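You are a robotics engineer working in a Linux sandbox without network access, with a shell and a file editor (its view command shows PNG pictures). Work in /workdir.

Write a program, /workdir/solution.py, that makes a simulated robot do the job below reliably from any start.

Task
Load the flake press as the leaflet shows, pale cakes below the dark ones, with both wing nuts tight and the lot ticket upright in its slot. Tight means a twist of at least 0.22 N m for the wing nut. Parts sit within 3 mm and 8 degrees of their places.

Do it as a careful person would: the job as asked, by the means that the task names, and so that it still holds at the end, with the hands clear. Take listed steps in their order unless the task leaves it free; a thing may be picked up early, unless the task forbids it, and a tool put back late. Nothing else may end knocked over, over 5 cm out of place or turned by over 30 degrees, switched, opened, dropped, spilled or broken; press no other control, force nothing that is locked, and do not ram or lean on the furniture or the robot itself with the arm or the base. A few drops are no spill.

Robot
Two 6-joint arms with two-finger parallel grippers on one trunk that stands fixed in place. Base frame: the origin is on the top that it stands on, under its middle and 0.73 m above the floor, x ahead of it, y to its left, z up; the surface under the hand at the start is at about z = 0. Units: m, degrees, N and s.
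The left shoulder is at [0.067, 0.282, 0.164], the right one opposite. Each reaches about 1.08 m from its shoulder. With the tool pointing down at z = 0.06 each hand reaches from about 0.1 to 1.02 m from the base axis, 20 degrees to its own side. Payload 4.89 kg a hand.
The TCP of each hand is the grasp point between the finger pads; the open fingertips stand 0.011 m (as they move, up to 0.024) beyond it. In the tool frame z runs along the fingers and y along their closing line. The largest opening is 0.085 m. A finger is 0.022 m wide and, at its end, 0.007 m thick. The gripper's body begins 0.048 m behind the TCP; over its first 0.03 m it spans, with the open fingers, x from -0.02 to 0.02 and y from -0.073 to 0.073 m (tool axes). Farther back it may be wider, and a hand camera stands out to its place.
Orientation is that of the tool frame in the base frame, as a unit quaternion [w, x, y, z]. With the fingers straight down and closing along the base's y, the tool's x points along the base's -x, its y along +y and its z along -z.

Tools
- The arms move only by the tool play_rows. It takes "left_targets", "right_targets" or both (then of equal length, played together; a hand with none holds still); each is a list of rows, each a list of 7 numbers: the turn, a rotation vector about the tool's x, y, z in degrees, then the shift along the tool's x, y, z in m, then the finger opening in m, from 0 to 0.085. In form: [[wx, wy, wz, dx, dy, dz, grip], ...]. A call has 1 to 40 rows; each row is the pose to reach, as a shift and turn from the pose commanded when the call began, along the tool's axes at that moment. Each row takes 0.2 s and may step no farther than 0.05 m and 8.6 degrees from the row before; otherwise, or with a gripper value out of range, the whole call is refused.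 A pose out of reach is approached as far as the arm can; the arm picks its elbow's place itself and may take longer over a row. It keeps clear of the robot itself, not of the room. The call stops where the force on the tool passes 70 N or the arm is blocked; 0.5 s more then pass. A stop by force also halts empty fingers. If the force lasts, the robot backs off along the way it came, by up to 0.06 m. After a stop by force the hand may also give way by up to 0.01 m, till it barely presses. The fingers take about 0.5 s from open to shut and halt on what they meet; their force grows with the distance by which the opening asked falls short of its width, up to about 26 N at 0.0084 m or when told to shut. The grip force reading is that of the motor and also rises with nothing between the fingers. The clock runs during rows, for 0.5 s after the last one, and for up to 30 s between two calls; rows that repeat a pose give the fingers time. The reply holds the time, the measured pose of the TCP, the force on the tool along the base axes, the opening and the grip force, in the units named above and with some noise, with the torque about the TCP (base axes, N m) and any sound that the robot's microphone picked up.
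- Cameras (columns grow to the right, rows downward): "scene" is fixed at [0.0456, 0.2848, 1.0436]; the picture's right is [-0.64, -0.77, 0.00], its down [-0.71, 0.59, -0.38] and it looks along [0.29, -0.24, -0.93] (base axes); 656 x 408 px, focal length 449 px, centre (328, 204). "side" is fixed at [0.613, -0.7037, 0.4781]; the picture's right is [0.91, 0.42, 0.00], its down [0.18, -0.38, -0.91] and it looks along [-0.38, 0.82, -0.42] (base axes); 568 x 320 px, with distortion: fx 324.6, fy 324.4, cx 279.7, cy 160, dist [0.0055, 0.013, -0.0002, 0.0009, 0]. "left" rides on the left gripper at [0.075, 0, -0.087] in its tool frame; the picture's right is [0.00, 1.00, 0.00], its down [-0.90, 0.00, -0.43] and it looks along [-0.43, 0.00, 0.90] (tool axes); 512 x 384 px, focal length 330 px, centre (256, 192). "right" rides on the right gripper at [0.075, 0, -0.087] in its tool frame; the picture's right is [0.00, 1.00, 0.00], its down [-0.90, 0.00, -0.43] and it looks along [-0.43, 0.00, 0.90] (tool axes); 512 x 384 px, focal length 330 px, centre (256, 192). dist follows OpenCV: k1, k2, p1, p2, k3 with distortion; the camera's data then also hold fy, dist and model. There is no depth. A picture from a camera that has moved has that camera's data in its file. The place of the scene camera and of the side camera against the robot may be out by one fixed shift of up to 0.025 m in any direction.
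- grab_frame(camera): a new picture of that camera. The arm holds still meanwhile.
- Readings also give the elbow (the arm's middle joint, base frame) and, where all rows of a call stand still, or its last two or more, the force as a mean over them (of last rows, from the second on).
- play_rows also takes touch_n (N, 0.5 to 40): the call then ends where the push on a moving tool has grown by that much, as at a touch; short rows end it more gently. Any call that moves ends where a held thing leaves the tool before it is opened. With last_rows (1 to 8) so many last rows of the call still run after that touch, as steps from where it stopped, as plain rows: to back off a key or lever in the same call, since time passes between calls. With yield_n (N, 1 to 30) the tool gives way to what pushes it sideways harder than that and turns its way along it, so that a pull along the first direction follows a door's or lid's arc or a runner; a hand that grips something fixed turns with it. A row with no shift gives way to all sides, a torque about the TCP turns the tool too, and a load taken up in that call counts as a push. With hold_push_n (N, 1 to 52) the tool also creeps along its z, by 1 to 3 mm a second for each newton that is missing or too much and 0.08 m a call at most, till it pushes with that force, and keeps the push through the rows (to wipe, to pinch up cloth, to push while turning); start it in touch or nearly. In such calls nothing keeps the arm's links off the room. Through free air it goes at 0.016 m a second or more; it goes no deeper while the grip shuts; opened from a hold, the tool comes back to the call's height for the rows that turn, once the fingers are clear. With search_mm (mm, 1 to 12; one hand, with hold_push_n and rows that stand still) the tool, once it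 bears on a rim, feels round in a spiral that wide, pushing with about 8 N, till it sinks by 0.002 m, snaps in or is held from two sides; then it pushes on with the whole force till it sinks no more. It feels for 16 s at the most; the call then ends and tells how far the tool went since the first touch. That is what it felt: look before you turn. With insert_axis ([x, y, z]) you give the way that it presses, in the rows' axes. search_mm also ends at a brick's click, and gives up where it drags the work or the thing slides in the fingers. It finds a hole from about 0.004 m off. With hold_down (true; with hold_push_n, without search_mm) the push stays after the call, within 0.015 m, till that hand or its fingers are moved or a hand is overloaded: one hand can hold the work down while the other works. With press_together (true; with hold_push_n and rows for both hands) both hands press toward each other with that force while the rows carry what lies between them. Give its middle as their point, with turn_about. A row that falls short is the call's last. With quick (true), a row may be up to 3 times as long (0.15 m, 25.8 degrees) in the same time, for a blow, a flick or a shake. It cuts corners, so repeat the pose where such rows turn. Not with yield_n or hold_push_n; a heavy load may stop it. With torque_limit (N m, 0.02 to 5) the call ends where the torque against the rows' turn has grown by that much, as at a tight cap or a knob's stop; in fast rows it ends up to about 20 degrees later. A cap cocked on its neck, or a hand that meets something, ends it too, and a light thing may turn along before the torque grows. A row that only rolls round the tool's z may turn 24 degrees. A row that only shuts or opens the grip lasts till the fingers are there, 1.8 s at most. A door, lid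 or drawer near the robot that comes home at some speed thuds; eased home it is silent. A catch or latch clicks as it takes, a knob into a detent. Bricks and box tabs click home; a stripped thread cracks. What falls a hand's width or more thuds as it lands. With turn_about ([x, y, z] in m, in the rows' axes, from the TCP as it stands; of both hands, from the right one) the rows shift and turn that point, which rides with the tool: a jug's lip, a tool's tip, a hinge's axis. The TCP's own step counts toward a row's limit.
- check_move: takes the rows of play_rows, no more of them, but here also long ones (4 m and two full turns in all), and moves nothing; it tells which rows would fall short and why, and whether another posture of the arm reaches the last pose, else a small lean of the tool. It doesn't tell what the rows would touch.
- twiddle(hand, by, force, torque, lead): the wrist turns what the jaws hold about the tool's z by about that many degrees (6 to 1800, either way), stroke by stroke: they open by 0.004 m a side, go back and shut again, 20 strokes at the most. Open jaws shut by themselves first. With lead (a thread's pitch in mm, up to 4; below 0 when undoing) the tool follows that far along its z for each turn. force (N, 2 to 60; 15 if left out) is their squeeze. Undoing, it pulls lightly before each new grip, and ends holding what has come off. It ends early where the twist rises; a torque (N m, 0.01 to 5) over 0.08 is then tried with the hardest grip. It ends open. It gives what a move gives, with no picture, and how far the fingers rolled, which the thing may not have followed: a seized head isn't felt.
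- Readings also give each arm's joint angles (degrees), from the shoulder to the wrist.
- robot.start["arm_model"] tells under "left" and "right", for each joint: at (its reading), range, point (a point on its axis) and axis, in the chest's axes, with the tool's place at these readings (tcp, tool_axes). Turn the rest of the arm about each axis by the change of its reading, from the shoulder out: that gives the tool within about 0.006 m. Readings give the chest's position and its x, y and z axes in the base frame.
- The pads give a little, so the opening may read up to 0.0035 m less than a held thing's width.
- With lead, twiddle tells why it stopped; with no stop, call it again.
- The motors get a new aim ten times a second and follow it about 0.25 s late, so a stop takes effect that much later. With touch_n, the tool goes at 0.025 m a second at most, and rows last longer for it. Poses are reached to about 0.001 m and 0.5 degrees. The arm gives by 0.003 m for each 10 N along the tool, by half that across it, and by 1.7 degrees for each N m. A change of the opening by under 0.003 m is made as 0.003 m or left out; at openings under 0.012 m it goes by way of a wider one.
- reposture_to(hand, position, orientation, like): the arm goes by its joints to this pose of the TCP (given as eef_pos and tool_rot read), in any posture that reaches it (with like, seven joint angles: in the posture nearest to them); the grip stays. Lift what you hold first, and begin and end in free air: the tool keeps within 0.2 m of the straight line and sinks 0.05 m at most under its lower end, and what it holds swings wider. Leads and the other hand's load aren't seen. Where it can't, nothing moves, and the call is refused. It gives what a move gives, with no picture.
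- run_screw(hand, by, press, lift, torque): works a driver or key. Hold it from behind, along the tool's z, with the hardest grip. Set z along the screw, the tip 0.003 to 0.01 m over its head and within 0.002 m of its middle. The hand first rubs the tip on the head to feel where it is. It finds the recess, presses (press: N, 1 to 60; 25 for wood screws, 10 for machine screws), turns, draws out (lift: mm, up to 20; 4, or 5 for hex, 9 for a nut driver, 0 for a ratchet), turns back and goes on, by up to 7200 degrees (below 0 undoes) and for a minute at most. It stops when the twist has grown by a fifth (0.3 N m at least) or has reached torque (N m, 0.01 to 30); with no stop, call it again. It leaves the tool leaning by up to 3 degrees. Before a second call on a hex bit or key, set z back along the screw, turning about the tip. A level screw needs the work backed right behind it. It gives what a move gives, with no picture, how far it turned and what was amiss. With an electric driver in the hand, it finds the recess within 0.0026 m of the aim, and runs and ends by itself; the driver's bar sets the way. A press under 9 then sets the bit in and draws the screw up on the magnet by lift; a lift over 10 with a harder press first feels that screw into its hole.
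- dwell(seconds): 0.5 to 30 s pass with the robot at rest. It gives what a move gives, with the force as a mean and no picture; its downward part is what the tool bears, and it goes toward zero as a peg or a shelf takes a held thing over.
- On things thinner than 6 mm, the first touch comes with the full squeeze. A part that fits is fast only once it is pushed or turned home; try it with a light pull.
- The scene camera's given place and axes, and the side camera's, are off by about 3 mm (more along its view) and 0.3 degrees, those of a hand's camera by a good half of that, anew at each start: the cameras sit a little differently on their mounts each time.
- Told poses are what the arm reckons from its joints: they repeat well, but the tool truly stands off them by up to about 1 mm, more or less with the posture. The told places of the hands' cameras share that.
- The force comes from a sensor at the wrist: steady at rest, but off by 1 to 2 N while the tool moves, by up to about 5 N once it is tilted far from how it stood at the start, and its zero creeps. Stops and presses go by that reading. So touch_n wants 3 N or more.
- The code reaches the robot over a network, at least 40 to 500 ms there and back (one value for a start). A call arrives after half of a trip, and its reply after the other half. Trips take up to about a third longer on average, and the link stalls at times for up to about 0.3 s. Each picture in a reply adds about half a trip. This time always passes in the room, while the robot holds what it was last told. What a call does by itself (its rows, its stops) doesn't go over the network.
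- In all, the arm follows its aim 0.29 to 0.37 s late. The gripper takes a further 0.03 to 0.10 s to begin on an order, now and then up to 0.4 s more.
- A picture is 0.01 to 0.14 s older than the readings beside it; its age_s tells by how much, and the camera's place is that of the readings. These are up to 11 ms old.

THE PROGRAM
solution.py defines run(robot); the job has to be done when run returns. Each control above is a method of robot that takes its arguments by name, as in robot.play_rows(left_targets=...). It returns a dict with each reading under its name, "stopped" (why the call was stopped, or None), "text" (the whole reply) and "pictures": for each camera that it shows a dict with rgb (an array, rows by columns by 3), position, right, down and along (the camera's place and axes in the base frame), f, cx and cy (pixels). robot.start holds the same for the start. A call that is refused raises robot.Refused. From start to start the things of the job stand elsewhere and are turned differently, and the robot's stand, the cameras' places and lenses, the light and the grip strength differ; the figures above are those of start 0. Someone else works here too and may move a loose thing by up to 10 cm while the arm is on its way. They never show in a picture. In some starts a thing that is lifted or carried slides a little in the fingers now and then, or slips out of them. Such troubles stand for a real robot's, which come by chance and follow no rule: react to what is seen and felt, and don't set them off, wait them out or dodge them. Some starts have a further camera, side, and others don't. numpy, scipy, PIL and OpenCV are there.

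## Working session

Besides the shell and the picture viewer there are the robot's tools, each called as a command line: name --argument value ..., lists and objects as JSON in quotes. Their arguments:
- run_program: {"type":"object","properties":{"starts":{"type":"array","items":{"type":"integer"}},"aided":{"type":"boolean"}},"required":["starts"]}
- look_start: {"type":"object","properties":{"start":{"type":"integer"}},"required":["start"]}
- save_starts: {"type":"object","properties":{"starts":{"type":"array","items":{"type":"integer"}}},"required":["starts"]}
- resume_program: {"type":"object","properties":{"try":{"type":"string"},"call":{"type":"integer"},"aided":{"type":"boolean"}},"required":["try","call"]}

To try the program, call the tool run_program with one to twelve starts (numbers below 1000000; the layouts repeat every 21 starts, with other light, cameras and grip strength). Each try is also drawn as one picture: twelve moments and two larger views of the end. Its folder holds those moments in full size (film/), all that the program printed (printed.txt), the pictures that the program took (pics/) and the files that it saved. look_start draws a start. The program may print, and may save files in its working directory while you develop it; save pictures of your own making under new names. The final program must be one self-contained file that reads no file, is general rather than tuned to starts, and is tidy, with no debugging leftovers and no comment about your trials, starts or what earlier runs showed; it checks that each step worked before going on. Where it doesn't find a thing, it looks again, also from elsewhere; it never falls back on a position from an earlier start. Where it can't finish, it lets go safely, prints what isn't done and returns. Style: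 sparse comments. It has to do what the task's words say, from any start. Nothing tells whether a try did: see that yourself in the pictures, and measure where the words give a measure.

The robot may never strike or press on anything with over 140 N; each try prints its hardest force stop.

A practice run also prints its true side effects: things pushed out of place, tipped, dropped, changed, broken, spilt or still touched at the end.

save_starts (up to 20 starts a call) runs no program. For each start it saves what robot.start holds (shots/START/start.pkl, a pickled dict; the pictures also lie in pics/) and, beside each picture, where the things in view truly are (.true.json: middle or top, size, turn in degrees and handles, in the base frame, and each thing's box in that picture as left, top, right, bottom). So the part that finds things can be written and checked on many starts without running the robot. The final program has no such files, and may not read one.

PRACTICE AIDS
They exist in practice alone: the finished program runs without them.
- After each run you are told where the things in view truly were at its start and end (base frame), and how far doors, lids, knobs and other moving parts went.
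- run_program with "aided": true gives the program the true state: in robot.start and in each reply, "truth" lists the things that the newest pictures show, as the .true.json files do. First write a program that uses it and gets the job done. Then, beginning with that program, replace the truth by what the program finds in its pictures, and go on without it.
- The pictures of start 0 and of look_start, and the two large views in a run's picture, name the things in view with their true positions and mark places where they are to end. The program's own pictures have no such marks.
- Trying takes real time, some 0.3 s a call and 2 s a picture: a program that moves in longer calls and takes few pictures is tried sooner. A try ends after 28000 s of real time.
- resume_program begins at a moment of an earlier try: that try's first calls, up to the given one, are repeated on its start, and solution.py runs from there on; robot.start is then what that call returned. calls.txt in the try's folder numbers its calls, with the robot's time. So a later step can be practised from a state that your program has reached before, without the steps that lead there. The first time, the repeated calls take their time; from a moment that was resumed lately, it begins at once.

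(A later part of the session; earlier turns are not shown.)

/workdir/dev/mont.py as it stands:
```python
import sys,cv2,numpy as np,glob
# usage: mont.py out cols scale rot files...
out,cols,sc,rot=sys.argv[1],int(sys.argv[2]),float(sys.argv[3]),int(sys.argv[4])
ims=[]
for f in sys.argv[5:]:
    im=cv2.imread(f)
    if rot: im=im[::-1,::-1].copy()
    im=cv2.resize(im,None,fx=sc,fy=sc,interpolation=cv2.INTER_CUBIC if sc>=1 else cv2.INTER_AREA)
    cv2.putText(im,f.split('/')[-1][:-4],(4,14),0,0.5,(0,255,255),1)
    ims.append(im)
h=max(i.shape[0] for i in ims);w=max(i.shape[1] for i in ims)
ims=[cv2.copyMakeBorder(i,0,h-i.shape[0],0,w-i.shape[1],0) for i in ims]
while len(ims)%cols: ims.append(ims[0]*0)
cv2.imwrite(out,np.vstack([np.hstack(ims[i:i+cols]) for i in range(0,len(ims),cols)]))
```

run_program --starts '[22,25,26,27,28,29,30,35]' --aided true

```text
start 22: the program ran to its end; ended at 105 s after 88 calls; force stops 0; side effects: none; picture: runs/010_start22/film.png
truly, at the start (base frame, m): press bed middle [0.315, -0.027, 0.065], turned -14.0 degrees; pale leaf cake middle [0.196, 0.306, 0.018], turned -69.0 degrees; dark leaf cake middle [0.202, 0.139, 0.019], turned -130.0 degrees; parting plate middle [0.312, -0.185, 0.023], turned -90.0 degrees; follower block middle [0.44, 0.241, 0.023], turned -56.0 degrees; die spring middle [0.299, 0.13, 0.024], turned -152.0 degrees; pale leaf cake middle [0.352, 0.31, 0.019], turned -102.0 degrees; dark leaf cake middle [0.315, 0.215, 0.019], turned -85.0 degrees; parting plate middle [0.312, -0.27, 0.023], turned -90.0 degrees; follower block middle [0.424, 0.151, 0.025], turned -61.0 degrees; die spring middle [0.224, 0.213, 0.024], turned 79.0 degrees; yoke bar middle [0.4, -0.25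, 0.017], turned -90.0 degrees; lot ticket middle [0.315, -0.335, 0.036], turned 180.0 degrees; wing nut middle [0.266, -0.343, 0.022], turned -17.0 degrees; wing nut middle [0.225, -0.192, 0.022], turned -91.0 degrees; flake press leaflet middle [0.604, 0.054, 0.133], turned -90.0 degrees
truly, at the end (base frame, m): press bed middle [0.315, -0.027, 0.065], turned -14.0 degrees; pale leaf cake middle [0.196, 0.306, 0.018], turned -69.0 degrees; dark leaf cake middle [0.202, 0.139, 0.019], turned -130.0 degrees; parting plate middle [0.312, -0.185, 0.023], turned -90.0 degrees; follower block middle [0.44, 0.241, 0.023], turned -56.0 degrees; die spring middle [0.299, 0.13, 0.024], turned -152.0 degrees; pale leaf cake middle [0.352, 0.31, 0.019], turned -102.0 degrees; dark leaf cake middle [0.315, 0.215, 0.019], turned -85.0 degrees; parting plate middle [0.312, -0.27, 0.023], turned -90.0 degrees; follower block middle [0.424, 0.151, 0.025], turned -61.0 degrees; die spring middle [0.224, 0.213, 0.024], turned 79.0 degrees; yoke bar middle [0.4, -0.25, 0.017], turned -90.0 degrees; lot ticket middle [0.315, -0.335, 0.036], turned 180.0 degrees; wing nut middle [0.266, -0.343, 0.022], turned -17.0 degrees; wing nut middle [0.225, -0.192, 0.022], turned -91.0 degrees; filter flannel middle [0.425, -0.503, 0.02], its own corners [[0.413, -0.508, 0.001], [0.348, -0.59, 0.01], [0.378, -0.591, 0.041], [0.547, -0.441, 0.001]], 26% lying open
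home True
home True

start 25: the program ran to its end; ended at 93 s after 88 calls; force stops 0; side effects: none; picture: runs/010_start25/film.png
truly, at the start (base frame, m): press bed middle [0.357, 0.109, 0.065], turned 176.0 degrees; pale leaf cake middle [0.316, 0.304, 0.019], turned -18.0 degrees; dark leaf cake middle [0.336, 0.4, 0.019], turned 129.0 degrees; parting plate middle [0.312, -0.085, 0.023], turned -90.0 degrees; follower block middle [0.428, 0.392, 0.025], turned -11.0 degrees; die spring middle [0.399, 0.244, 0.024], turned -144.0 degrees; pale leaf cake middle [0.204, 0.22, 0.019], turned 148.0 degrees; dark leaf cake middle [0.228, 0.311, 0.019], turned 22.0 degrees; parting plate middle [0.312, -0.17, 0.023], turned -90.0 degrees; follower block middle [0.397, 0.315, 0.025], turned -90.0 degrees; die spring middle [0.326, 0.187, 0.009], turned -179.0 degrees; yoke bar middle [0.428, -0.177, 0.017], turned 87.0 degrees; lot ticket middle [0.315, -0.235, 0.036], turned 180.0 degrees; wing nut middle [0.255, -0.106, 0.022], turned -98.0 degrees; wing nut middle [0.374, -0.238, 0.022], turned 52.0 degrees; cake board middle [0.315, 0.325, 0.006], turned -90.0 degrees
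truly, at the end (base frame, m): press bed middle [0.357, 0.109, 0.065], turned 176.0 degrees; pale leaf cake middle [0.316, 0.304, 0.019], turned -18.0 degrees; dark leaf cake middle [0.336, 0.4, 0.019], turned 129.0 degrees; parting plate middle [0.312, -0.085, 0.023], turned -90.0 degrees; follower block middle [0.428, 0.392, 0.025], turned -11.0 degrees; die spring middle [0.399, 0.244, 0.024], turned -144.0 degrees; pale leaf cake middle [0.204, 0.22, 0.019], turned 148.0 degrees; dark leaf cake middle [0.228, 0.311, 0.019], turned 22.0 degrees; parting plate middle [0.312, -0.17, 0.023], turned -90.0 degrees; follower block middle [0.397, 0.315, 0.025], turned -90.0 degrees; die spring middle [0.326, 0.187, 0.009], turned -179.0 degrees; yoke bar middle [0.428, -0.177, 0.017], turned 87.0 degrees; lot ticket middle [0.315, -0.235, 0.036], turned 180.0 degrees; wing nut middle [0.255, -0.106, 0.022], turned -98.0 degrees; wing nut middle [0.374, -0.238, 0.022], turned 52.0 degrees; filter flannel middle [0.425, -0.403, 0.02], its own corners [[0.413, -0.408, 0.001], [0.348, -0.49, 0.01], [0.378, -0.491, 0.041], [0.547, -0.341, 0.001]], 26% lying open
home True
home True

start 26: the program crashed; ended at 20 s after 18 calls; force stops 0; side effects: none; picture: runs/010_start26/film.png
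truly, at the start (base frame, m): press bed middle [0.263, -0.002, 0.065], turned -26.0 degrees; pale leaf cake middle [0.219, 0.334, 0.019], turned -150.0 degrees; dark leaf cake middle [0.312, 0.311, 0.019], turned -94.0 degrees; parting plate middle [0.312, -0.185, 0.023], turned -90.0 degrees; follower block middle [0.422, 0.307, 0.025], turned -159.0 degrees; die spring middle [0.227, 0.152, 0.024], turned 155.0 degrees; pale leaf cake middle [0.236, 0.259, 0.019], turned -2.0 degrees; dark leaf cake middle [0.313, 0.226, 0.019], turned -84.0 degrees; parting plate middle [0.312, -0.27, 0.023], turned -90.0 degrees; follower block middle [0.319, 0.151, 0.025], turned 126.0 degrees; die spring middle [0.392, 0.165, 0.024], turned 12.0 degrees; yoke bar middle [0.436, -0.193, 0.015], turned 98.0 degrees; lot ticket middle [0.315, -0.335, 0.036], turned -180.0 degrees; wing nut middle [0.23, -0.308, 0.022], turned 125.0 degrees; wing nut middle [0.219, -0.25, 0.022], turned 18.0 degrees; filter flannel middle [0.425, -0.503, 0.02], its own corners [[0.413, -0.508, 0.001], [0.348, -0.59, 0.01], [0.378, -0.591, 0.041], [0.548, -0.441, 0.001]], 26% lying open
truly, at the end (base frame, m): press bed middle [0.263, -0.002, 0.065], turned -26.0 degrees; pale leaf cake middle [0.219, 0.334, 0.019], turned -150.0 degrees; dark leaf cake middle [0.312, 0.311, 0.019], turned -94.0 degrees; parting plate middle [0.312, -0.185, 0.023], turned -90.0 degrees; follower block middle [0.422, 0.307, 0.025], turned -159.0 degrees; die spring middle [0.227, 0.152, 0.024], turned 155.0 degrees; pale leaf cake middle [0.236, 0.259, 0.019], turned -2.0 degrees; dark leaf cake middle [0.313, 0.226, 0.019], turned -84.0 degrees; parting plate middle [0.312, -0.27, 0.023], turned -90.0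 degrees; follower block middle [0.319, 0.151, 0.025], turned 126.0 degrees; die spring middle [0.392, 0.165, 0.024], turned 12.0 degrees; yoke bar middle [0.436, -0.193, 0.015], turned 98.0 degrees; lot ticket middle [0.315, -0.335, 0.036], turned -180.0 degrees; wing nut middle [0.23, -0.308, 0.022], turned 125.0 degrees; wing nut middle [0.219, -0.25, 0.022], turned 18.0 degrees; filter flannel middle [0.425, -0.503, 0.02], its own corners [[0.413, -0.508, 0.001], [0.348, -0.59, 0.01], [0.378, -0.591, 0.041], [0.548, -0.441, 0.001]], 26% lying open
Traceback (most recent call last):
  File "solution.py", line 405, in run
    T = pose(t['centre']) @ turn(Z, t['yaw']); k = NAMES.get(t['name'], t['name'])
                                    ~^^^^^^^
KeyError: 'yaw'

start 27: the program ran to its end; ended at 89 s after 88 calls; force stops 0; side effects: none; picture: runs/010_start27/film.png
truly, at the start (base frame, m): press bed middle [0.338, -0.063, 0.065], turned -90.0 degrees; pale leaf cake middle [0.218, 0.241, 0.019], turned 0.0 degrees; dark leaf cake middle [0.315, 0.25, 0.019], turned -95.0 degrees; parting plate middle [0.312, -0.235, 0.023], turned -90.0 degrees; follower block middle [0.44, 0.24, 0.022], turned 103.0 degrees; die spring middle [0.282, 0.069, 0.024], turned 80.0 degrees; pale leaf cake middle [0.234, 0.146, 0.019], turned 110.0 degrees; dark leaf cake middle [0.328, 0.176, 0.019], turned -57.0 degrees; parting plate middle [0.312, -0.32, 0.023], turned -90.0 degrees; follower block middle [0.422, 0.117, 0.025], turned -144.0 degrees; die spring middle [0.334, 0.093, 0.024], turned 27.0 degrees; yoke bar middle [0.4, -0.3, 0.017], turned -90.0 degrees; lot ticket middle [0.315, -0.385, 0.036], turned 180.0 degrees; wing nut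 middle [0.203, -0.385, 0.022], turned 66.0 degrees; wing nut middle [0.171, -0.312, 0.007], turned -87.0 degrees; flake press leaflet middle [0.585, -0.094, 0.133], turned -91.0 degrees
truly, at the end (base frame, m): press bed middle [0.338, -0.063, 0.065], turned -90.0 degrees; pale leaf cake middle [0.218, 0.241, 0.019], turned 0.0 degrees; dark leaf cake middle [0.315, 0.25, 0.019], turned -95.0 degrees; parting plate middle [0.312, -0.235, 0.023], turned -90.0 degrees; follower block middle [0.44, 0.24, 0.022], turned 103.0 degrees; die spring middle [0.282, 0.069, 0.024], turned 80.0 degrees; pale leaf cake middle [0.234, 0.146, 0.019], turned 110.0 degrees; dark leaf cake middle [0.328, 0.176, 0.019], turned -57.0 degrees; parting plate middle [0.312, -0.32, 0.023], turned -90.0 degrees; follower block middle [0.422, 0.117, 0.025], turned -144.0 degrees; die spring middle [0.334, 0.093, 0.024], turned 27.0 degrees; yoke bar middle [0.4, -0.3, 0.017], turned -90.0 degrees; lot ticket middle [0.315, -0.385, 0.036], turned 180.0 degrees; wing nut middle [0.203, -0.385, 0.022], turned 66.0 degrees; wing nut middle [0.171, -0.312, 0.007], turned -87.0 degrees; filter flannel middle [0.425, -0.553, 0.02], its own corners [[0.413, -0.558, 0.001], [0.348, -0.64, 0.01], [0.378, -0.641, 0.041], [0.548, -0.491, 0.001]], 26% lying open
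home True
home True

start 28: the program ran to its end; ended at 103 s after 88 calls; force stops 0; side effects: none; picture: runs/010_start28/film.png
truly, at the start (base frame, m): press bed middle [0.327, 0.074, 0.065], turned 20.0 degrees; pale leaf cake middle [0.205, 0.394, 0.019], turned -30.0 degrees; dark leaf cake middle [0.3, 0.38, 0.019], turned 158.0 degrees; parting plate middle [0.312, -0.085, 0.023], turned -90.0 degrees; follower block middle [0.415, 0.37, 0.025], turned -58.0 degrees; die spring middle [0.244, 0.187, 0.009], turned 0.0 degrees; pale leaf cake middle [0.206, 0.276, 0.019], turned -12.0 degrees; dark leaf cake middle [0.338, 0.273, 0.019], turned -88.0 degrees; parting plate middle [0.312, -0.17, 0.023], turned -90.0 degrees; follower block middle [0.444, 0.212, 0.021], turned 0.0 degrees; die spring middle [0.285, 0.264, 0.024], turned -21.0 degrees; yoke bar middle [0.4, -0.15, 0.017], turned -90.0 degrees; lot ticket middle [0.315, -0.235, 0.036], turned 180.0 degrees; wing nut middle [0.217, -0.086, 0.022], turned -130.0 degrees; wing nut middle [0.254, -0.242, 0.022], turned -89.0 degrees; flake press leaflet middle [0.595, 0.057, 0.133], turned -87.0 degrees
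truly, at the end (base frame, m): press bed middle [0.327, 0.074, 0.065], turned 20.0 degrees; pale leaf cake middle [0.205, 0.394, 0.019], turned -30.0 degrees; dark leaf cake middle [0.3, 0.38, 0.019], turned 158.0 degrees; parting plate middle [0.312, -0.085, 0.023], turned -90.0 degrees; follower block middle [0.415, 0.37, 0.025], turned -58.0 degrees; die spring middle [0.244, 0.187, 0.009], turned 0.0 degrees; pale leaf cake middle [0.206, 0.276, 0.019], turned -12.0 degrees; dark leaf cake middle [0.338, 0.273, 0.019], turned -88.0 degrees; parting plate middle [0.312, -0.17, 0.023], turned -90.0 degrees; follower block middle [0.444, 0.212, 0.021], turned 0.0 degrees; die spring middle [0.285, 0.264, 0.024], turned -21.0 degrees; yoke bar middle [0.4, -0.15, 0.017], turned -90.0 degrees; lot ticket middle [0.315, -0.235, 0.036], turned 180.0 degrees; wing nut middle [0.217, -0.086, 0.022], turned -130.0 degrees; wing nut middle [0.254, -0.242, 0.022], turned -89.0 degrees; filter flannel middle [0.425, -0.403, 0.02], its own corners [[0.413, -0.408, 0.001], [0.348, -0.49, 0.01], [0.378, -0.491, 0.041], [0.548, -0.341, 0.001]], 26% lying open
home True
home True

start 29: the program ran to its end; ended at 105 s after 88 calls; force stops 0; side effects: none; picture: runs/010_start29/film.png
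truly, at the start (base frame, m): press bed middle [0.284, 0.095, 0.065], turned 173.0 degrees; pale leaf cake middle [0.226, 0.404, 0.019], turned -93.0 degrees; dark leaf cake middle [0.308, 0.408, 0.019], turned -93.0 degrees; parting plate middle [0.312, -0.071, 0.023], turned -88.0 degrees; follower block middle [0.386, 0.429, 0.025], turned -52.0 degrees; die spring middle [0.342, 0.27, 0.024], turned -81.0 degrees; pale leaf cake middle [0.192, 0.276, 0.018], turned 153.0 degrees; dark leaf cake middle [0.312, 0.323, 0.019], turned -83.0 degrees; parting plate middle [0.314, -0.156, 0.023], turned -88.0 degrees; follower block middle [0.441, 0.265, 0.022], turned 92.0 degrees; die spring middle [0.367, 0.31, 0.024], turned 35.0 degrees; yoke bar middle [0.402, -0.133, 0.017], turned -88.0 degrees; lot ticket middle [0.319, -0.22, 0.036], turned -178.0 degrees; wing nut middle [0.259, -0.043, 0.022], turned 78.0 degrees; wing nut middle [0.177, -0.175, 0.007], turned -86.0 degrees; flake press leaflet middle [0.58, 0.088, 0.133], turned -91.0 degrees
truly, at the end (base frame, m): press bed middle [0.284, 0.095, 0.065], turned 173.0 degrees; pale leaf cake middle [0.226, 0.404, 0.019], turned -93.0 degrees; dark leaf cake middle [0.308, 0.408, 0.019], turned -93.0 degrees; parting plate middle [0.312, -0.071, 0.023], turned -88.0 degrees; follower block middle [0.386, 0.429, 0.025], turned -52.0 degrees; die spring middle [0.342, 0.27, 0.024], turned -81.0 degrees; pale leaf cake middle [0.192, 0.276, 0.018], turned 153.0 degrees; dark leaf cake middle [0.312, 0.323, 0.019], turned -83.0 degrees; parting plate middle [0.314, -0.156, 0.023], turned -88.0 degrees; follower block middle [0.441, 0.265, 0.022], turned 92.0 degrees; die spring middle [0.367, 0.31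, 0.024], turned 35.0 degrees; yoke bar middle [0.402, -0.133, 0.017], turned -88.0 degrees; lot ticket middle [0.319, -0.22, 0.036], turned -178.0 degrees; wing nut middle [0.259, -0.043, 0.022], turned 78.0 degrees; wing nut middle [0.177, -0.175, 0.007], turned -86.0 degrees; filter flannel middle [0.425, -0.403, 0.02], its own corners [[0.413, -0.408, 0.001], [0.348, -0.49, 0.01], [0.378, -0.491, 0.041], [0.547, -0.341, 0.001]], 26% lying open
home True
home True

start 30: the program ran to its end; ended at 102 s after 88 calls; force stops 0; side effects: none; picture: runs/010_start30/film.png
truly, at the start (base frame, m): press bed middle [0.303, 0.059, 0.065], turned -159.0 degrees; pale leaf cake middle [0.216, 0.39, 0.019], turned -27.0 degrees; dark leaf cake middle [0.208, 0.228, 0.019], turned 46.0 degrees; parting plate middle [0.312, -0.085, 0.023], turned -90.0 degrees; follower block middle [0.305, 0.34, 0.025], turned -170.0 degrees; die spring middle [0.401, 0.269, 0.024], turned 57.0 degrees; pale leaf cake middle [0.233, 0.315, 0.019], turned -85.0 degrees; dark leaf cake middle [0.331, 0.246, 0.019], turned -125.0 degrees; parting plate middle [0.312, -0.17, 0.023], turned -90.0 degrees; follower block middle [0.412, 0.213, 0.025], turned 8.0 degrees; die spring middle [0.29, 0.411, 0.024], turned -145.0 degrees; yoke bar middle [0.4, -0.15, 0.017], turned -90.0 degrees; lot ticket middle [0.315, -0.235, 0.036], turned 180.0 degrees; wing nut middle [0.18, -0.172, 0.009], turned -91.0 degrees; wing nut middle [0.258, -0.205, 0.022], turned -79.0 degrees; flake press leaflet middle [0.586, 0.041, 0.133], turned -90.0 degrees
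truly, at the end (base frame, m): press bed middle [0.303, 0.059, 0.065], turned -159.0 degrees; pale leaf cake middle [0.216, 0.39, 0.019], turned -27.0 degrees; dark leaf cake middle [0.208, 0.228, 0.019], turned 46.0 degrees; parting plate middle [0.312, -0.085, 0.023], turned -90.0 degrees; follower block middle [0.305, 0.34, 0.025], turned -170.0 degrees; die spring middle [0.401, 0.269, 0.024], turned 57.0 degrees; pale leaf cake middle [0.233, 0.315, 0.019], turned -85.0 degrees; dark leaf cake middle [0.331, 0.246, 0.019], turned -125.0 degrees; parting plate middle [0.312, -0.17, 0.023], turned -90.0 degrees; follower block middle [0.412, 0.213, 0.025], turned 8.0 degrees; die spring middle [0.29, 0.411, 0.024], turned -145.0 degrees; yoke bar middle [0.4, -0.15, 0.017], turned -90.0 degrees; lot ticket middle [0.315, -0.235, 0.036], turned 180.0 degrees; wing nut middle [0.18, -0.172, 0.009], turned -91.0 degrees; wing nut middle [0.258, -0.205, 0.022], turned -79.0 degrees; filter flannel middle [0.425, -0.403, 0.02], its own corners [[0.413, -0.408, 0.001], [0.348, -0.49, 0.01], [0.378, -0.491, 0.041], [0.548, -0.341, 0.001]], 26% lying open
home True
home True

start 35: the program ran to its end; ended at 122 s after 88 calls; force stops 0; side effects: none; picture: runs/010_start35/film.png
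truly, at the start (base frame, m): press bed middle [0.315, -0.015, 0.065], turned -90.0 degrees; pale leaf cake middle [0.238, 0.324, 0.019], turned -29.0 degrees; dark leaf cake middle [0.315, 0.3, 0.019], turned -95.0 degrees; parting plate middle [0.312, -0.185, 0.023], turned -90.0 degrees; follower block middle [0.397, 0.3, 0.025], turned -90.0 degrees; die spring middle [0.224, 0.088, 0.009], turned -180.0 degrees; pale leaf cake middle [0.233, 0.215, 0.019], turned -85.0 degrees; dark leaf cake middle [0.315, 0.215, 0.019], turned -85.0 degrees; parting plate middle [0.312, -0.27, 0.023], turned -90.0 degrees; follower block middle [0.439, 0.213, 0.023], turned -33.0 degrees; die spring middle [0.365, 0.137, 0.024], turned 90.0 degrees; yoke bar middle [0.42, -0.18, 0.017], turned -87.0 degrees; lot ticket middle [0.315, -0.335, 0.036], turned 180.0 degrees; wing nut middle [0.235, -0.219, 0.022], turned 135.0 degrees; wing nut middle [0.217, -0.318, 0.022], turned -172.0 degrees; flake press leaflet middle [0.612, -0.025, 0.133], turned -91.0 degrees
truly, at the end (base frame, m): press bed middle [0.315, -0.015, 0.065], turned -90.0 degrees; pale leaf cake middle [0.238, 0.324, 0.019], turned -29.0 degrees; dark leaf cake middle [0.315, 0.3, 0.019], turned -95.0 degrees; parting plate middle [0.312, -0.185, 0.023], turned -90.0 degrees; follower block middle [0.397, 0.3, 0.025], turned -90.0 degrees; die spring middle [0.224, 0.088, 0.009], turned -180.0 degrees; pale leaf cake middle [0.233, 0.215, 0.019], turned -85.0 degrees; dark leaf cake middle [0.315, 0.215, 0.019], turned -85.0 degrees; parting plate middle [0.312, -0.27, 0.023], turned -90.0 degrees; follower block middle [0.439, 0.213, 0.023], turned -33.0 degrees; die spring middle [0.365, 0.137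, 0.024], turned 90.0 degrees; yoke bar middle [0.42, -0.18, 0.017], turned -87.0 degrees; lot ticket middle [0.315, -0.335, 0.036], turned 180.0 degrees; wing nut middle [0.235, -0.219, 0.022], turned 135.0 degrees; wing nut middle [0.217, -0.318, 0.022], turned -172.0 degrees; filter flannel middle [0.425, -0.503, 0.02], its own corners [[0.413, -0.508, 0.001], [0.348, -0.59, 0.01], [0.378, -0.591, 0.041], [0.547, -0.441, 0.001]], 26% lying open
home True
home True
```

```bash
cd /workdir; python3 dev/mont.py /tmp/m.png 4 0.75 0 $(ls runs/009_start0/pics/*.png | grep -v 000_ | head -16)
```

```text
(no output)
```

View /tmp/m.png

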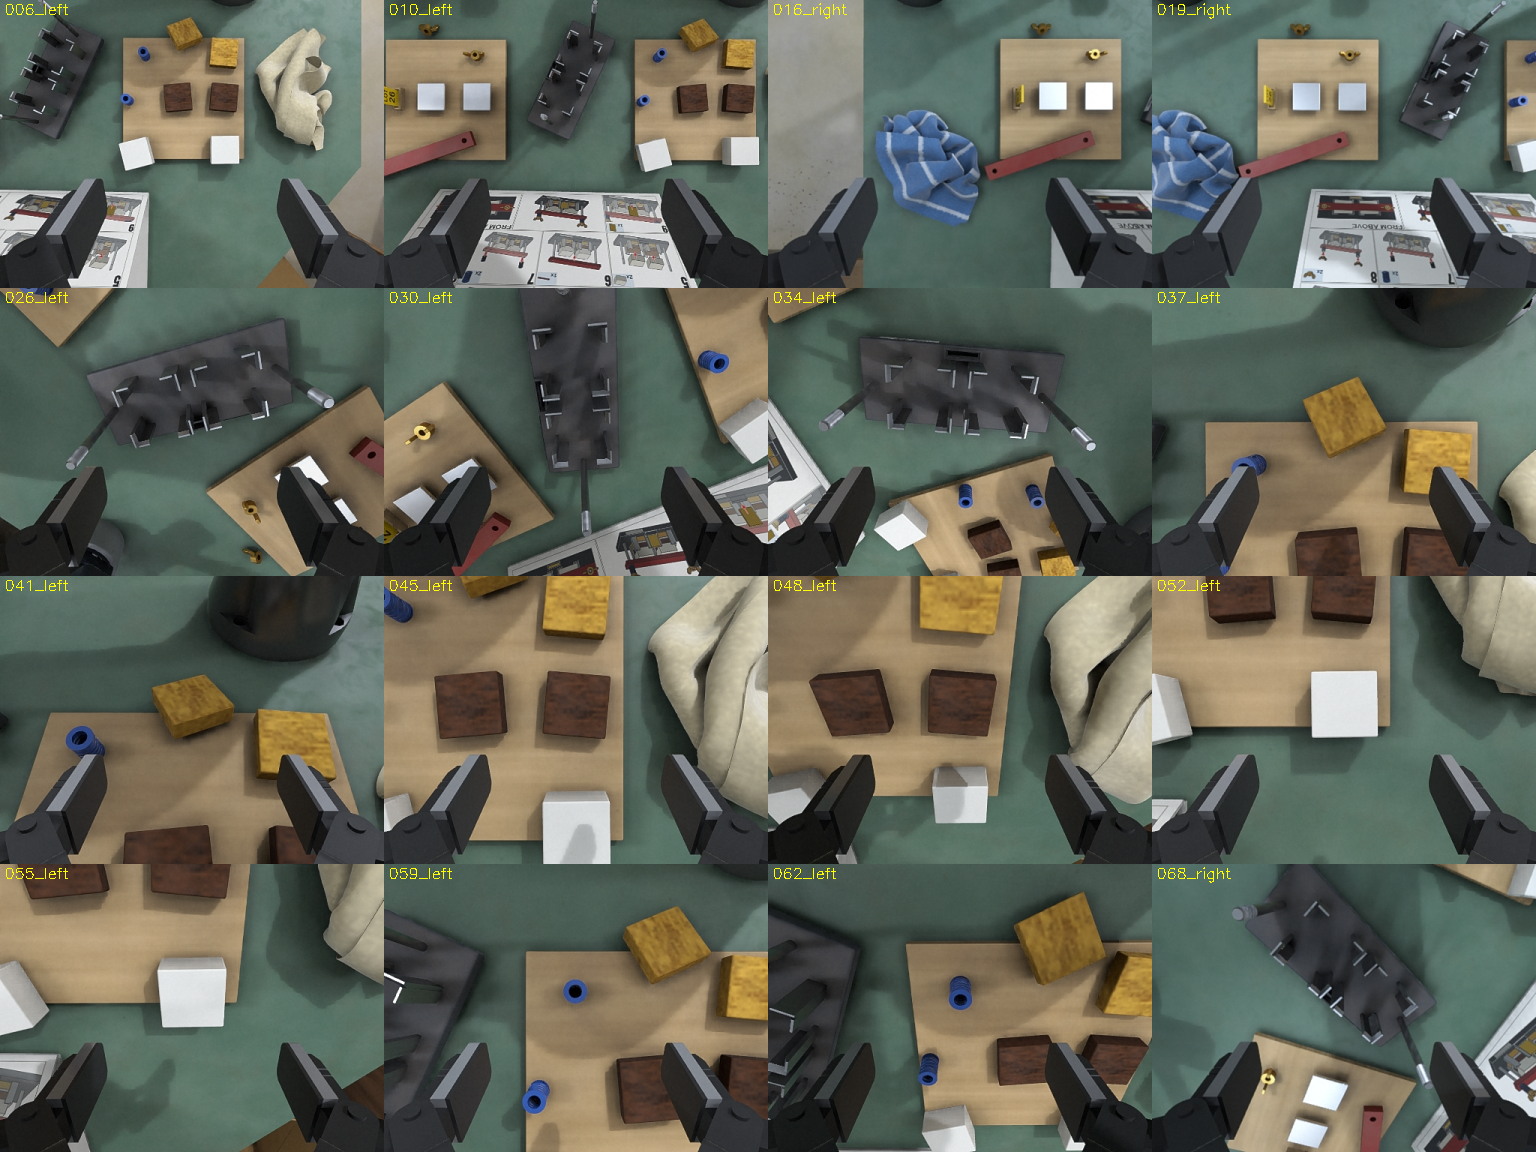

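```bash
cd /workdir; sed -i "s/T = pose(t\['centre'\]) @ turn(Z, t\['yaw'\]); k =/T = pose(t.get('centre', (0,0,0))) @ turn(Z, t.get('yaw', 0)); k =/" dev/collect.py; python3 - <<'E'
import json,glob
for s in range(21):
    th={}
    for f in glob.glob(f'shots/{s}/pics/*.true.json'):
        d=json.load(open(f)); d=d if isinstance(d,list) else d.get('things',d)
        for t in d:
            if 'centre' in t: th[(t['name'],tuple(t['centre']))]=t
    o=[]
    for t in th.values():
        c=t['centre']; r=((c[0]-0.06)**2+(abs(c[1])-0.42)**2)**.5
        if t['name']=='press bed': o.insert(0,f"press {c[0]},{c[1]},{t['yaw']}")
        elif t.get('tilt') or r<0.26: o.append(f"{t['name'][:6]} r{r:.2f}"+(f" t{t['tilt']}" if t.get('tilt') else ''))
    print(s,'; '.join(o))
E
```

```text
0 press 0.279,0.089,-25.0; pale l r0.17; dark l r0.26; die sp r0.24; pale l r0.16 t19; wing n r0.26 t122
1 press 0.315,-0.027,-14.0; pale l r0.18 t19; follow r0.42 t15; wing n r0.22
2 press 0.335,-0.021,32.0; pale l r0.20; pale l r0.26; wing n r0.23
3 press 0.275,-0.016,157.0; pale l r0.18; die sp r0.25; wing n r0.20
4 press 0.357,0.109,176.0; pale l r0.25; dark l r0.20; die sp r0.35 t90
5 press 0.263,-0.002,-26.0; pale l r0.18; pale l r0.24; yoke b r0.44 t19; wing n r0.20; wing n r0.23
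6 press 0.338,-0.063,-90.0; pale l r0.24; follow r0.42 t17; lot ti r0.26; wing n r0.15; wing n r0.15 t122
7 press 0.327,0.074,20.0; pale l r0.15; dark l r0.24; die sp r0.30 t90; pale l r0.21; follow r0.44 t18
8 press 0.284,0.095,173.0; pale l r0.17; dark l r0.25; pale l r0.20 t17; follow r0.41 t20; wing n r0.27 t122
9 press 0.303,0.059,-159.0; pale l r0.16; dark l r0.24; follow r0.26; pale l r0.20; die sp r0.23; wing n r0.28 t90
10 press 0.288,-0.028,19.0; pale l r0.19; wing n r0.20
11 press 0.273,-0.006,-160.0; pale l r0.19; wing n r0.23
12 press 0.281,0.114,-1.0; pale l r0.16; pale l r0.21
13 press 0.329,-0.012,-19.0; pale l r0.18 t18; pale l r0.25
14 press 0.315,-0.015,-90.0; pale l r0.20; die sp r0.37 t90; follow r0.43 t16; wing n r0.19
15 press 0.322,0.049,22.0; pale l r0.17; pale l r0.24
16 press 0.351,0.095,30.0; pale l r0.15; dark l r0.22; pale l r0.22 t18; wing n r0.26
17 press 0.294,-0.014,168.0; pale l r0.17; pale l r0.23; follow r0.49 t19; wing n r0.25; wing n r0.21
18 press 0.319,0.088,3.0; pale l r0.16; dark l r0.24; pale l r0.17 t17
19 press 0.315,-0.015,-90.0; pale l r0.20; die sp r0.49 t90; wing n r0.22
20 press 0.355,-0.043,17.0; pale l r0.21; wing n r0.24
```

```bash
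cd /workdir; python3 - <<'E'
import json,glob
for s in (20,8):
    th={}
    for f in glob.glob(f'shots/{s}/pics/*.true.json'):
        d=json.load(open(f)); d=d if isinstance(d,list) else d.get('things',d)
        for t in d:
            th[(t['name'],tuple(t.get('centre',[])))]=t
    for t in th.values(): print({k:v for k,v in t.items() if k not in('box','foot_top_z')})
E
python3 dev/mont.py /tmp/m.png 4 0.75 0 $(for s in 22 25 27 28; do ls runs/010_start$s/pics/*.png | grep -v 000_ | head -4; done)
```

```text
{'name': 'press bed', 'centre': [0.355, -0.043, 0.065], 'size': [0.21, 0.09, 0.131], 'yaw': 17.0, 'tilt': 0}
{'name': 'pale leaf cake', 'centre': [0.233, 0.3, 0.019], 'size': [0.05, 0.05, 0.016], 'yaw': -95.0, 'tilt': 0}
{'name': 'dark leaf cake', 'centre': [0.202, 0.113, 0.019], 'size': [0.05, 0.05, 0.016], 'yaw': -77.0, 'tilt': 0}
{'name': 'parting plate', 'centre': [0.312, -0.185, 0.023], 'size': [0.05, 0.05, 0.005], 'yaw': -90.0, 'tilt': 0}
{'name': 'follower block', 'centre': [0.397, 0.3, 0.025], 'size': [0.05, 0.05, 0.028], 'yaw': -90.0, 'tilt': 0}
{'name': 'die spring', 'centre': [0.292, 0.128, 0.024], 'size': [0.018, 0.018, 0.026], 'yaw': -77.0, 'tilt': 0}
{'name': 'pale leaf cake', 'centre': [0.233, 0.215, 0.019], 'size': [0.05, 0.05, 0.016], 'yaw': -85.0, 'tilt': 0}
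{'name': 'dark leaf cake', 'centre': [0.309, 0.307, 0.019], 'size': [0.05, 0.05, 0.016], 'yaw': 66.0, 'tilt': 0}
{'name': 'parting plate', 'centre': [0.312, -0.27, 0.023], 'size': [0.05, 0.05, 0.005], 'yaw': -90.0, 'tilt': 0}
{'name': 'follower block', 'centre': [0.414, 0.221, 0.025], 'size': [0.05, 0.05, 0.028], 'yaw': -167.0, 'tilt': 0}
{'name': 'die spring', 'centre': [0.367, 0.155, 0.024], 'size': [0.018, 0.018, 0.026], 'yaw': 57.0, 'tilt': 0}
{'name': 'yoke bar', 'centre': [0.412, -0.286, 0.017], 'size': [0.208, 0.028, 0.012], 'yaw': -99.0, 'tilt': 0}
{'name': 'lot ticket', 'centre': [0.315, -0.335, 0.036], 'size': [0.03, 0.004, 0.05], 'yaw': 180.0, 'tilt': 0}
{'name': 'wing nut', 'centre': [0.233, -0.19, 0.022], 'size': [0.04, 0.018, 0.021], 'yaw': 90.0, 'tilt': 0}
{'name': 'wing nut', 'centre': [0.251, -0.282, 0.022], 'size': [0.04, 0.018, 0.021], 'yaw': -38.0, 'tilt': 0}
{'name': 'flake press leaflet', 'centre': [0.608, 0.013, 0.133], 'size': [0.42, 0.193, 0.265], 'yaw': -92.0, 'tilt': 0}
{'name': 'press bed', 'centre': [0.284, 0.095, 0.065], 'size': [0.21, 0.09, 0.131], 'yaw': 173.0, 'tilt': 0}
{'name': 'pale leaf cake', 'centre': [0.226, 0.404, 0.019], 'size': [0.05, 0.05, 0.016], 'yaw': -93.0, 'tilt': 0}
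{'name': 'dark leaf cake', 'centre': [0.308, 0.408, 0.019], 'size': [0.05, 0.05, 0.016], 'yaw': -93.0, 'tilt': 0}
{'name': 'parting plate', 'centre': [0.312, -0.071, 0.023], 'size': [0.05, 0.05, 0.005], 'yaw': -88.0, 'tilt': 0}
{'name': 'follower block', 'centre': [0.386, 0.429, 0.025], 'size': [0.05, 0.05, 0.028], 'yaw': -52.0, 'tilt': 0}
{'name': 'die spring', 'centre': [0.342, 0.27, 0.024], 'size': [0.018, 0.018, 0.026], 'yaw': -81.0, 'tilt': 0}
{'name': 'pale leaf cake', 'centre': [0.192, 0.276, 0.018], 'size': [0.05, 0.05, 0.016], 'yaw': 153.0, 'tilt': 17}
{'name': 'dark leaf cake', 'centre': [0.312, 0.323, 0.019], 'size': [0.05, 0.05, 0.016], 'yaw': -83.0, 'tilt': 0}
{'name': 'parting plate', 'centre': [0.314, -0.155, 0.023], 'size': [0.05, 0.05, 0.005], 'yaw': -88.0, 'tilt': 0}
{'name': 'follower block', 'centre': [0.441, 0.265, 0.022], 'size': [0.05, 0.05, 0.028], 'yaw': 92.0, 'tilt': 20}
{'name': 'die spring', 'centre': [0.367, 0.31, 0.024], 'size': [0.018, 0.018, 0.026], 'yaw': 35.0, 'tilt': 0}
{'name': 'yoke bar', 'centre': [0.402, -0.133, 0.017], 'size': [0.208, 0.028, 0.012], 'yaw': -88.0, 'tilt': 0}
{'name': 'lot ticket', 'centre': [0.319, -0.22, 0.036], 'size': [0.03, 0.004, 0.05], 'yaw': -178.0, 'tilt': 0}
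{'name': 'wing nut', 'centre': [0.259, -0.043, 0.022], 'size': [0.04, 0.018, 0.021], 'yaw': 78.0, 'tilt': 0}
{'name': 'wing nut', 'centre': [0.177, -0.175, 0.007], 'size': [0.04, 0.018, 0.021], 'yaw': -86.0, 'tilt': 122}
{'name': 'flake press leaflet', 'centre': [0.58, 0.088, 0.133], 'size': [0.42, 0.193, 0.265], 'yaw': -91.0, 'tilt': 0}
```

View /tmp/m.png

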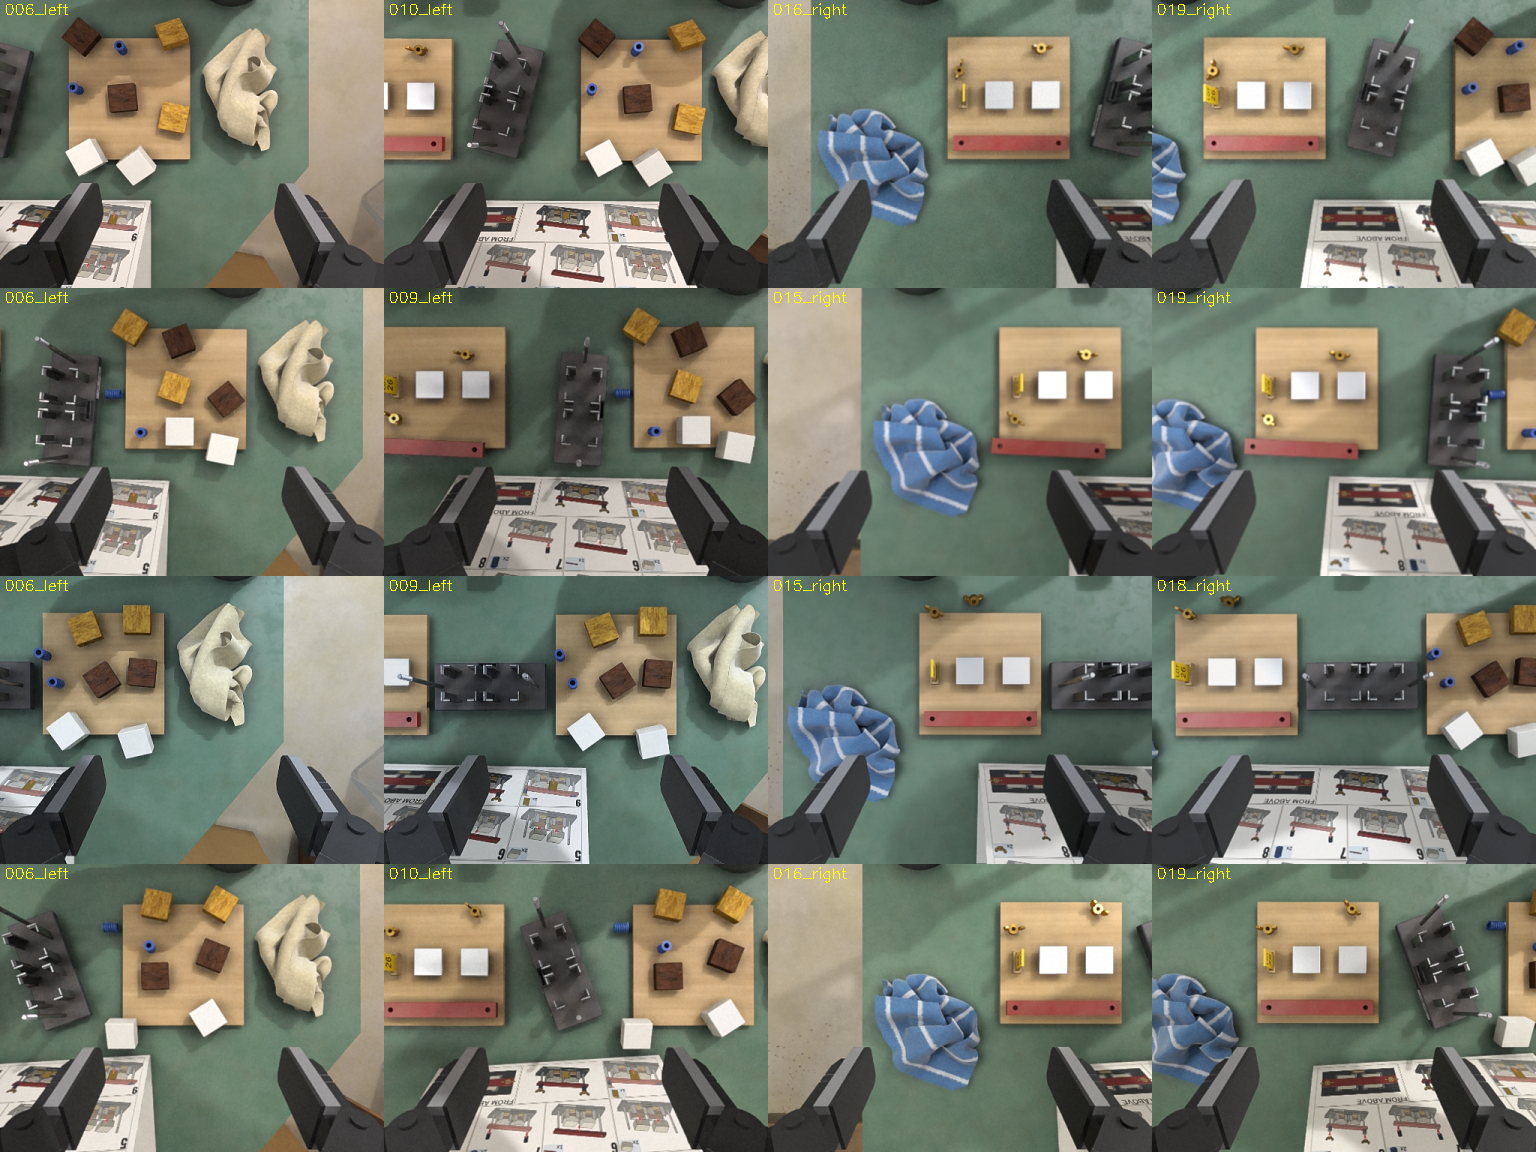

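```bash
cd /workdir; grep -h -A14 '"cake board"' shots/4/pics/*.true.json | head -30 | tr -d ' \n'; echo; python3 - <<'E'
import json,glob
seen=set()
for f in glob.glob('shots/*/pics/*.true.json'):
    d=json.load(open(f)); d=d if isinstance(d,list) else d.get('things',d)
    for t in d:
        if t['name'] not in seen or 'board' in t['name']:
            if t['name'] not in seen: print({k:v for k,v in t.items() if k!='box'})
            seen.add(t['name'])
E
cat runs/009_start0/calls.txt | head -20; python3 -c "
import pickle
d=pickle.load(open('shots/0/start.pkl','rb')); print(d['arm_model']['left']['range']); print([k for k in d]); print(d['text'])"
```

```text
{'name': 'press bed', 'centre': [0.275, -0.016, 0.065], 'size': [0.21, 0.09, 0.131], 'yaw': 157.0, 'tilt': 0, 'foot_top_z': [0.0, 0.131]}
{'name': 'pale leaf cake', 'centre': [0.205, 0.318, 0.019], 'size': [0.05, 0.05, 0.016], 'yaw': -15.0, 'tilt': 0, 'foot_top_z': [0.011, 0.027]}
{'name': 'dark leaf cake', 'centre': [0.315, 0.3, 0.019], 'size': [0.05, 0.05, 0.016], 'yaw': -95.0, 'tilt': 0, 'foot_top_z': [0.011, 0.027]}
{'name': 'parting plate', 'centre': [0.312, -0.185, 0.023], 'size': [0.05, 0.05, 0.005], 'yaw': -90.0, 'tilt': 0, 'foot_top_z': [0.02, 0.025]}
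{'name': 'follower block', 'centre': [0.397, 0.3, 0.025], 'size': [0.05, 0.05, 0.028], 'yaw': -90.0, 'tilt': 0, 'foot_top_z': [0.011, 0.039]}
{'name': 'die spring', 'centre': [0.326, 0.152, 0.024], 'size': [0.018, 0.018, 0.026], 'yaw': 75.0, 'tilt': 0, 'foot_top_z': [0.011, 0.037]}
{'name': 'yoke bar', 'centre': [0.4, -0.25, 0.017], 'size': [0.208, 0.028, 0.012], 'yaw': -90.0, 'tilt': 0, 'foot_top_z': [0.011, 0.023]}
{'name': 'lot ticket', 'centre': [0.315, -0.335, 0.036], 'size': [0.03, 0.004, 0.05], 'yaw': 180.0, 'tilt': 0, 'foot_top_z': [0.011, 0.061]}
{'name': 'wing nut', 'centre': [0.233, -0.19, 0.022], 'size': [0.04, 0.018, 0.021], 'yaw': 90.0, 'tilt': 0, 'foot_top_z': [0.011, 0.032]}
{'name': 'flake press leaflet', 'centre': [0.594, 0.049, 0.133], 'size': [0.42, 0.193, 0.265], 'yaw': -85.0, 'tilt': 0, 'foot_top_z': [0.0, 0.265]}
1 2.1 s play_rows
2 5.8 s play_rows
3 6.2 s check_move
4 8.5 s play_rows
5 9.0 s grab_frame
6 9.6 s check_move
7 12.3 s play_rows
8 12.7 s grab_frame
9 13.3 s check_move
10 16.3 s play_rows
11 16.8 s check_move
12 19.1 s play_rows
13 19.6 s grab_frame
14 20.2 s check_move
15 22.9 s play_rows
16 23.3 s grab_frame
17 24.0 s check_move
18 27.1 s play_rows
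19 27.6 s check_move
20 32.5 s play_rows
[[-170.0, 170.0], [-95.0, 112.0], [0.0, 0.0], [2.0, 164.0], [-66.0, 273.0], [-170.0, 170.0], [-175.0, 175.0]]
['stopped', 'text', 't', 'left_eef_pos', 'left_tool_rot', 'left_ft_force', 'left_wrist_torque', 'left_finger_gap', 'left_grip_force', 'left_joint angles', 'left_elbow', 'right_eef_pos', 'right_tool_rot', 'right_ft_force', 'right_wrist_torque', 'right_finger_gap', 'right_grip_force', 'right_joint angles', 'right_elbow', 'chest position', 'chest axes', 'pictures', 'arm_model']
t: 0.0
left_eef_pos: [0.4692, 0.3074, 0.3787]
left_tool_rot: [0.001, 0.0, 1.0, 0.0]
left_ft_force: [0.0, 0.0, 0.0]
left_wrist_torque: [0.0, 0.0, 0.0]
left_finger_gap: 0.0853
left_grip_force: 0.1
left_joint angles: [-3.1, -11.9, 0.0, 95.9, 84.1, 90.0, -3.0]
left_elbow: [-0.027, 0.4082, 0.5801]
right_eef_pos: [0.584, -0.1248, 0.3118]
right_tool_rot: [0.001, 0.001, 1.0, 0.0]
right_ft_force: [0.0, 0.0, 0.0]
right_wrist_torque: [0.0, 0.0, 0.0]
right_finger_gap: 0.0853
right_grip_force: 0.0
right_joint angles: [16.5, 12.9, 0.0, 80.7, 93.7, 90.0, 16.6]
right_elbow: [0.1491, -0.3861, 0.5779]
chest position: [0.0002, -0.0001, 0.1639]
chest axes: [[1.0, -0.0002, 0.0], [0.0002, 1.0, 0.0], [0.0, 0.0, 1.0]]
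```

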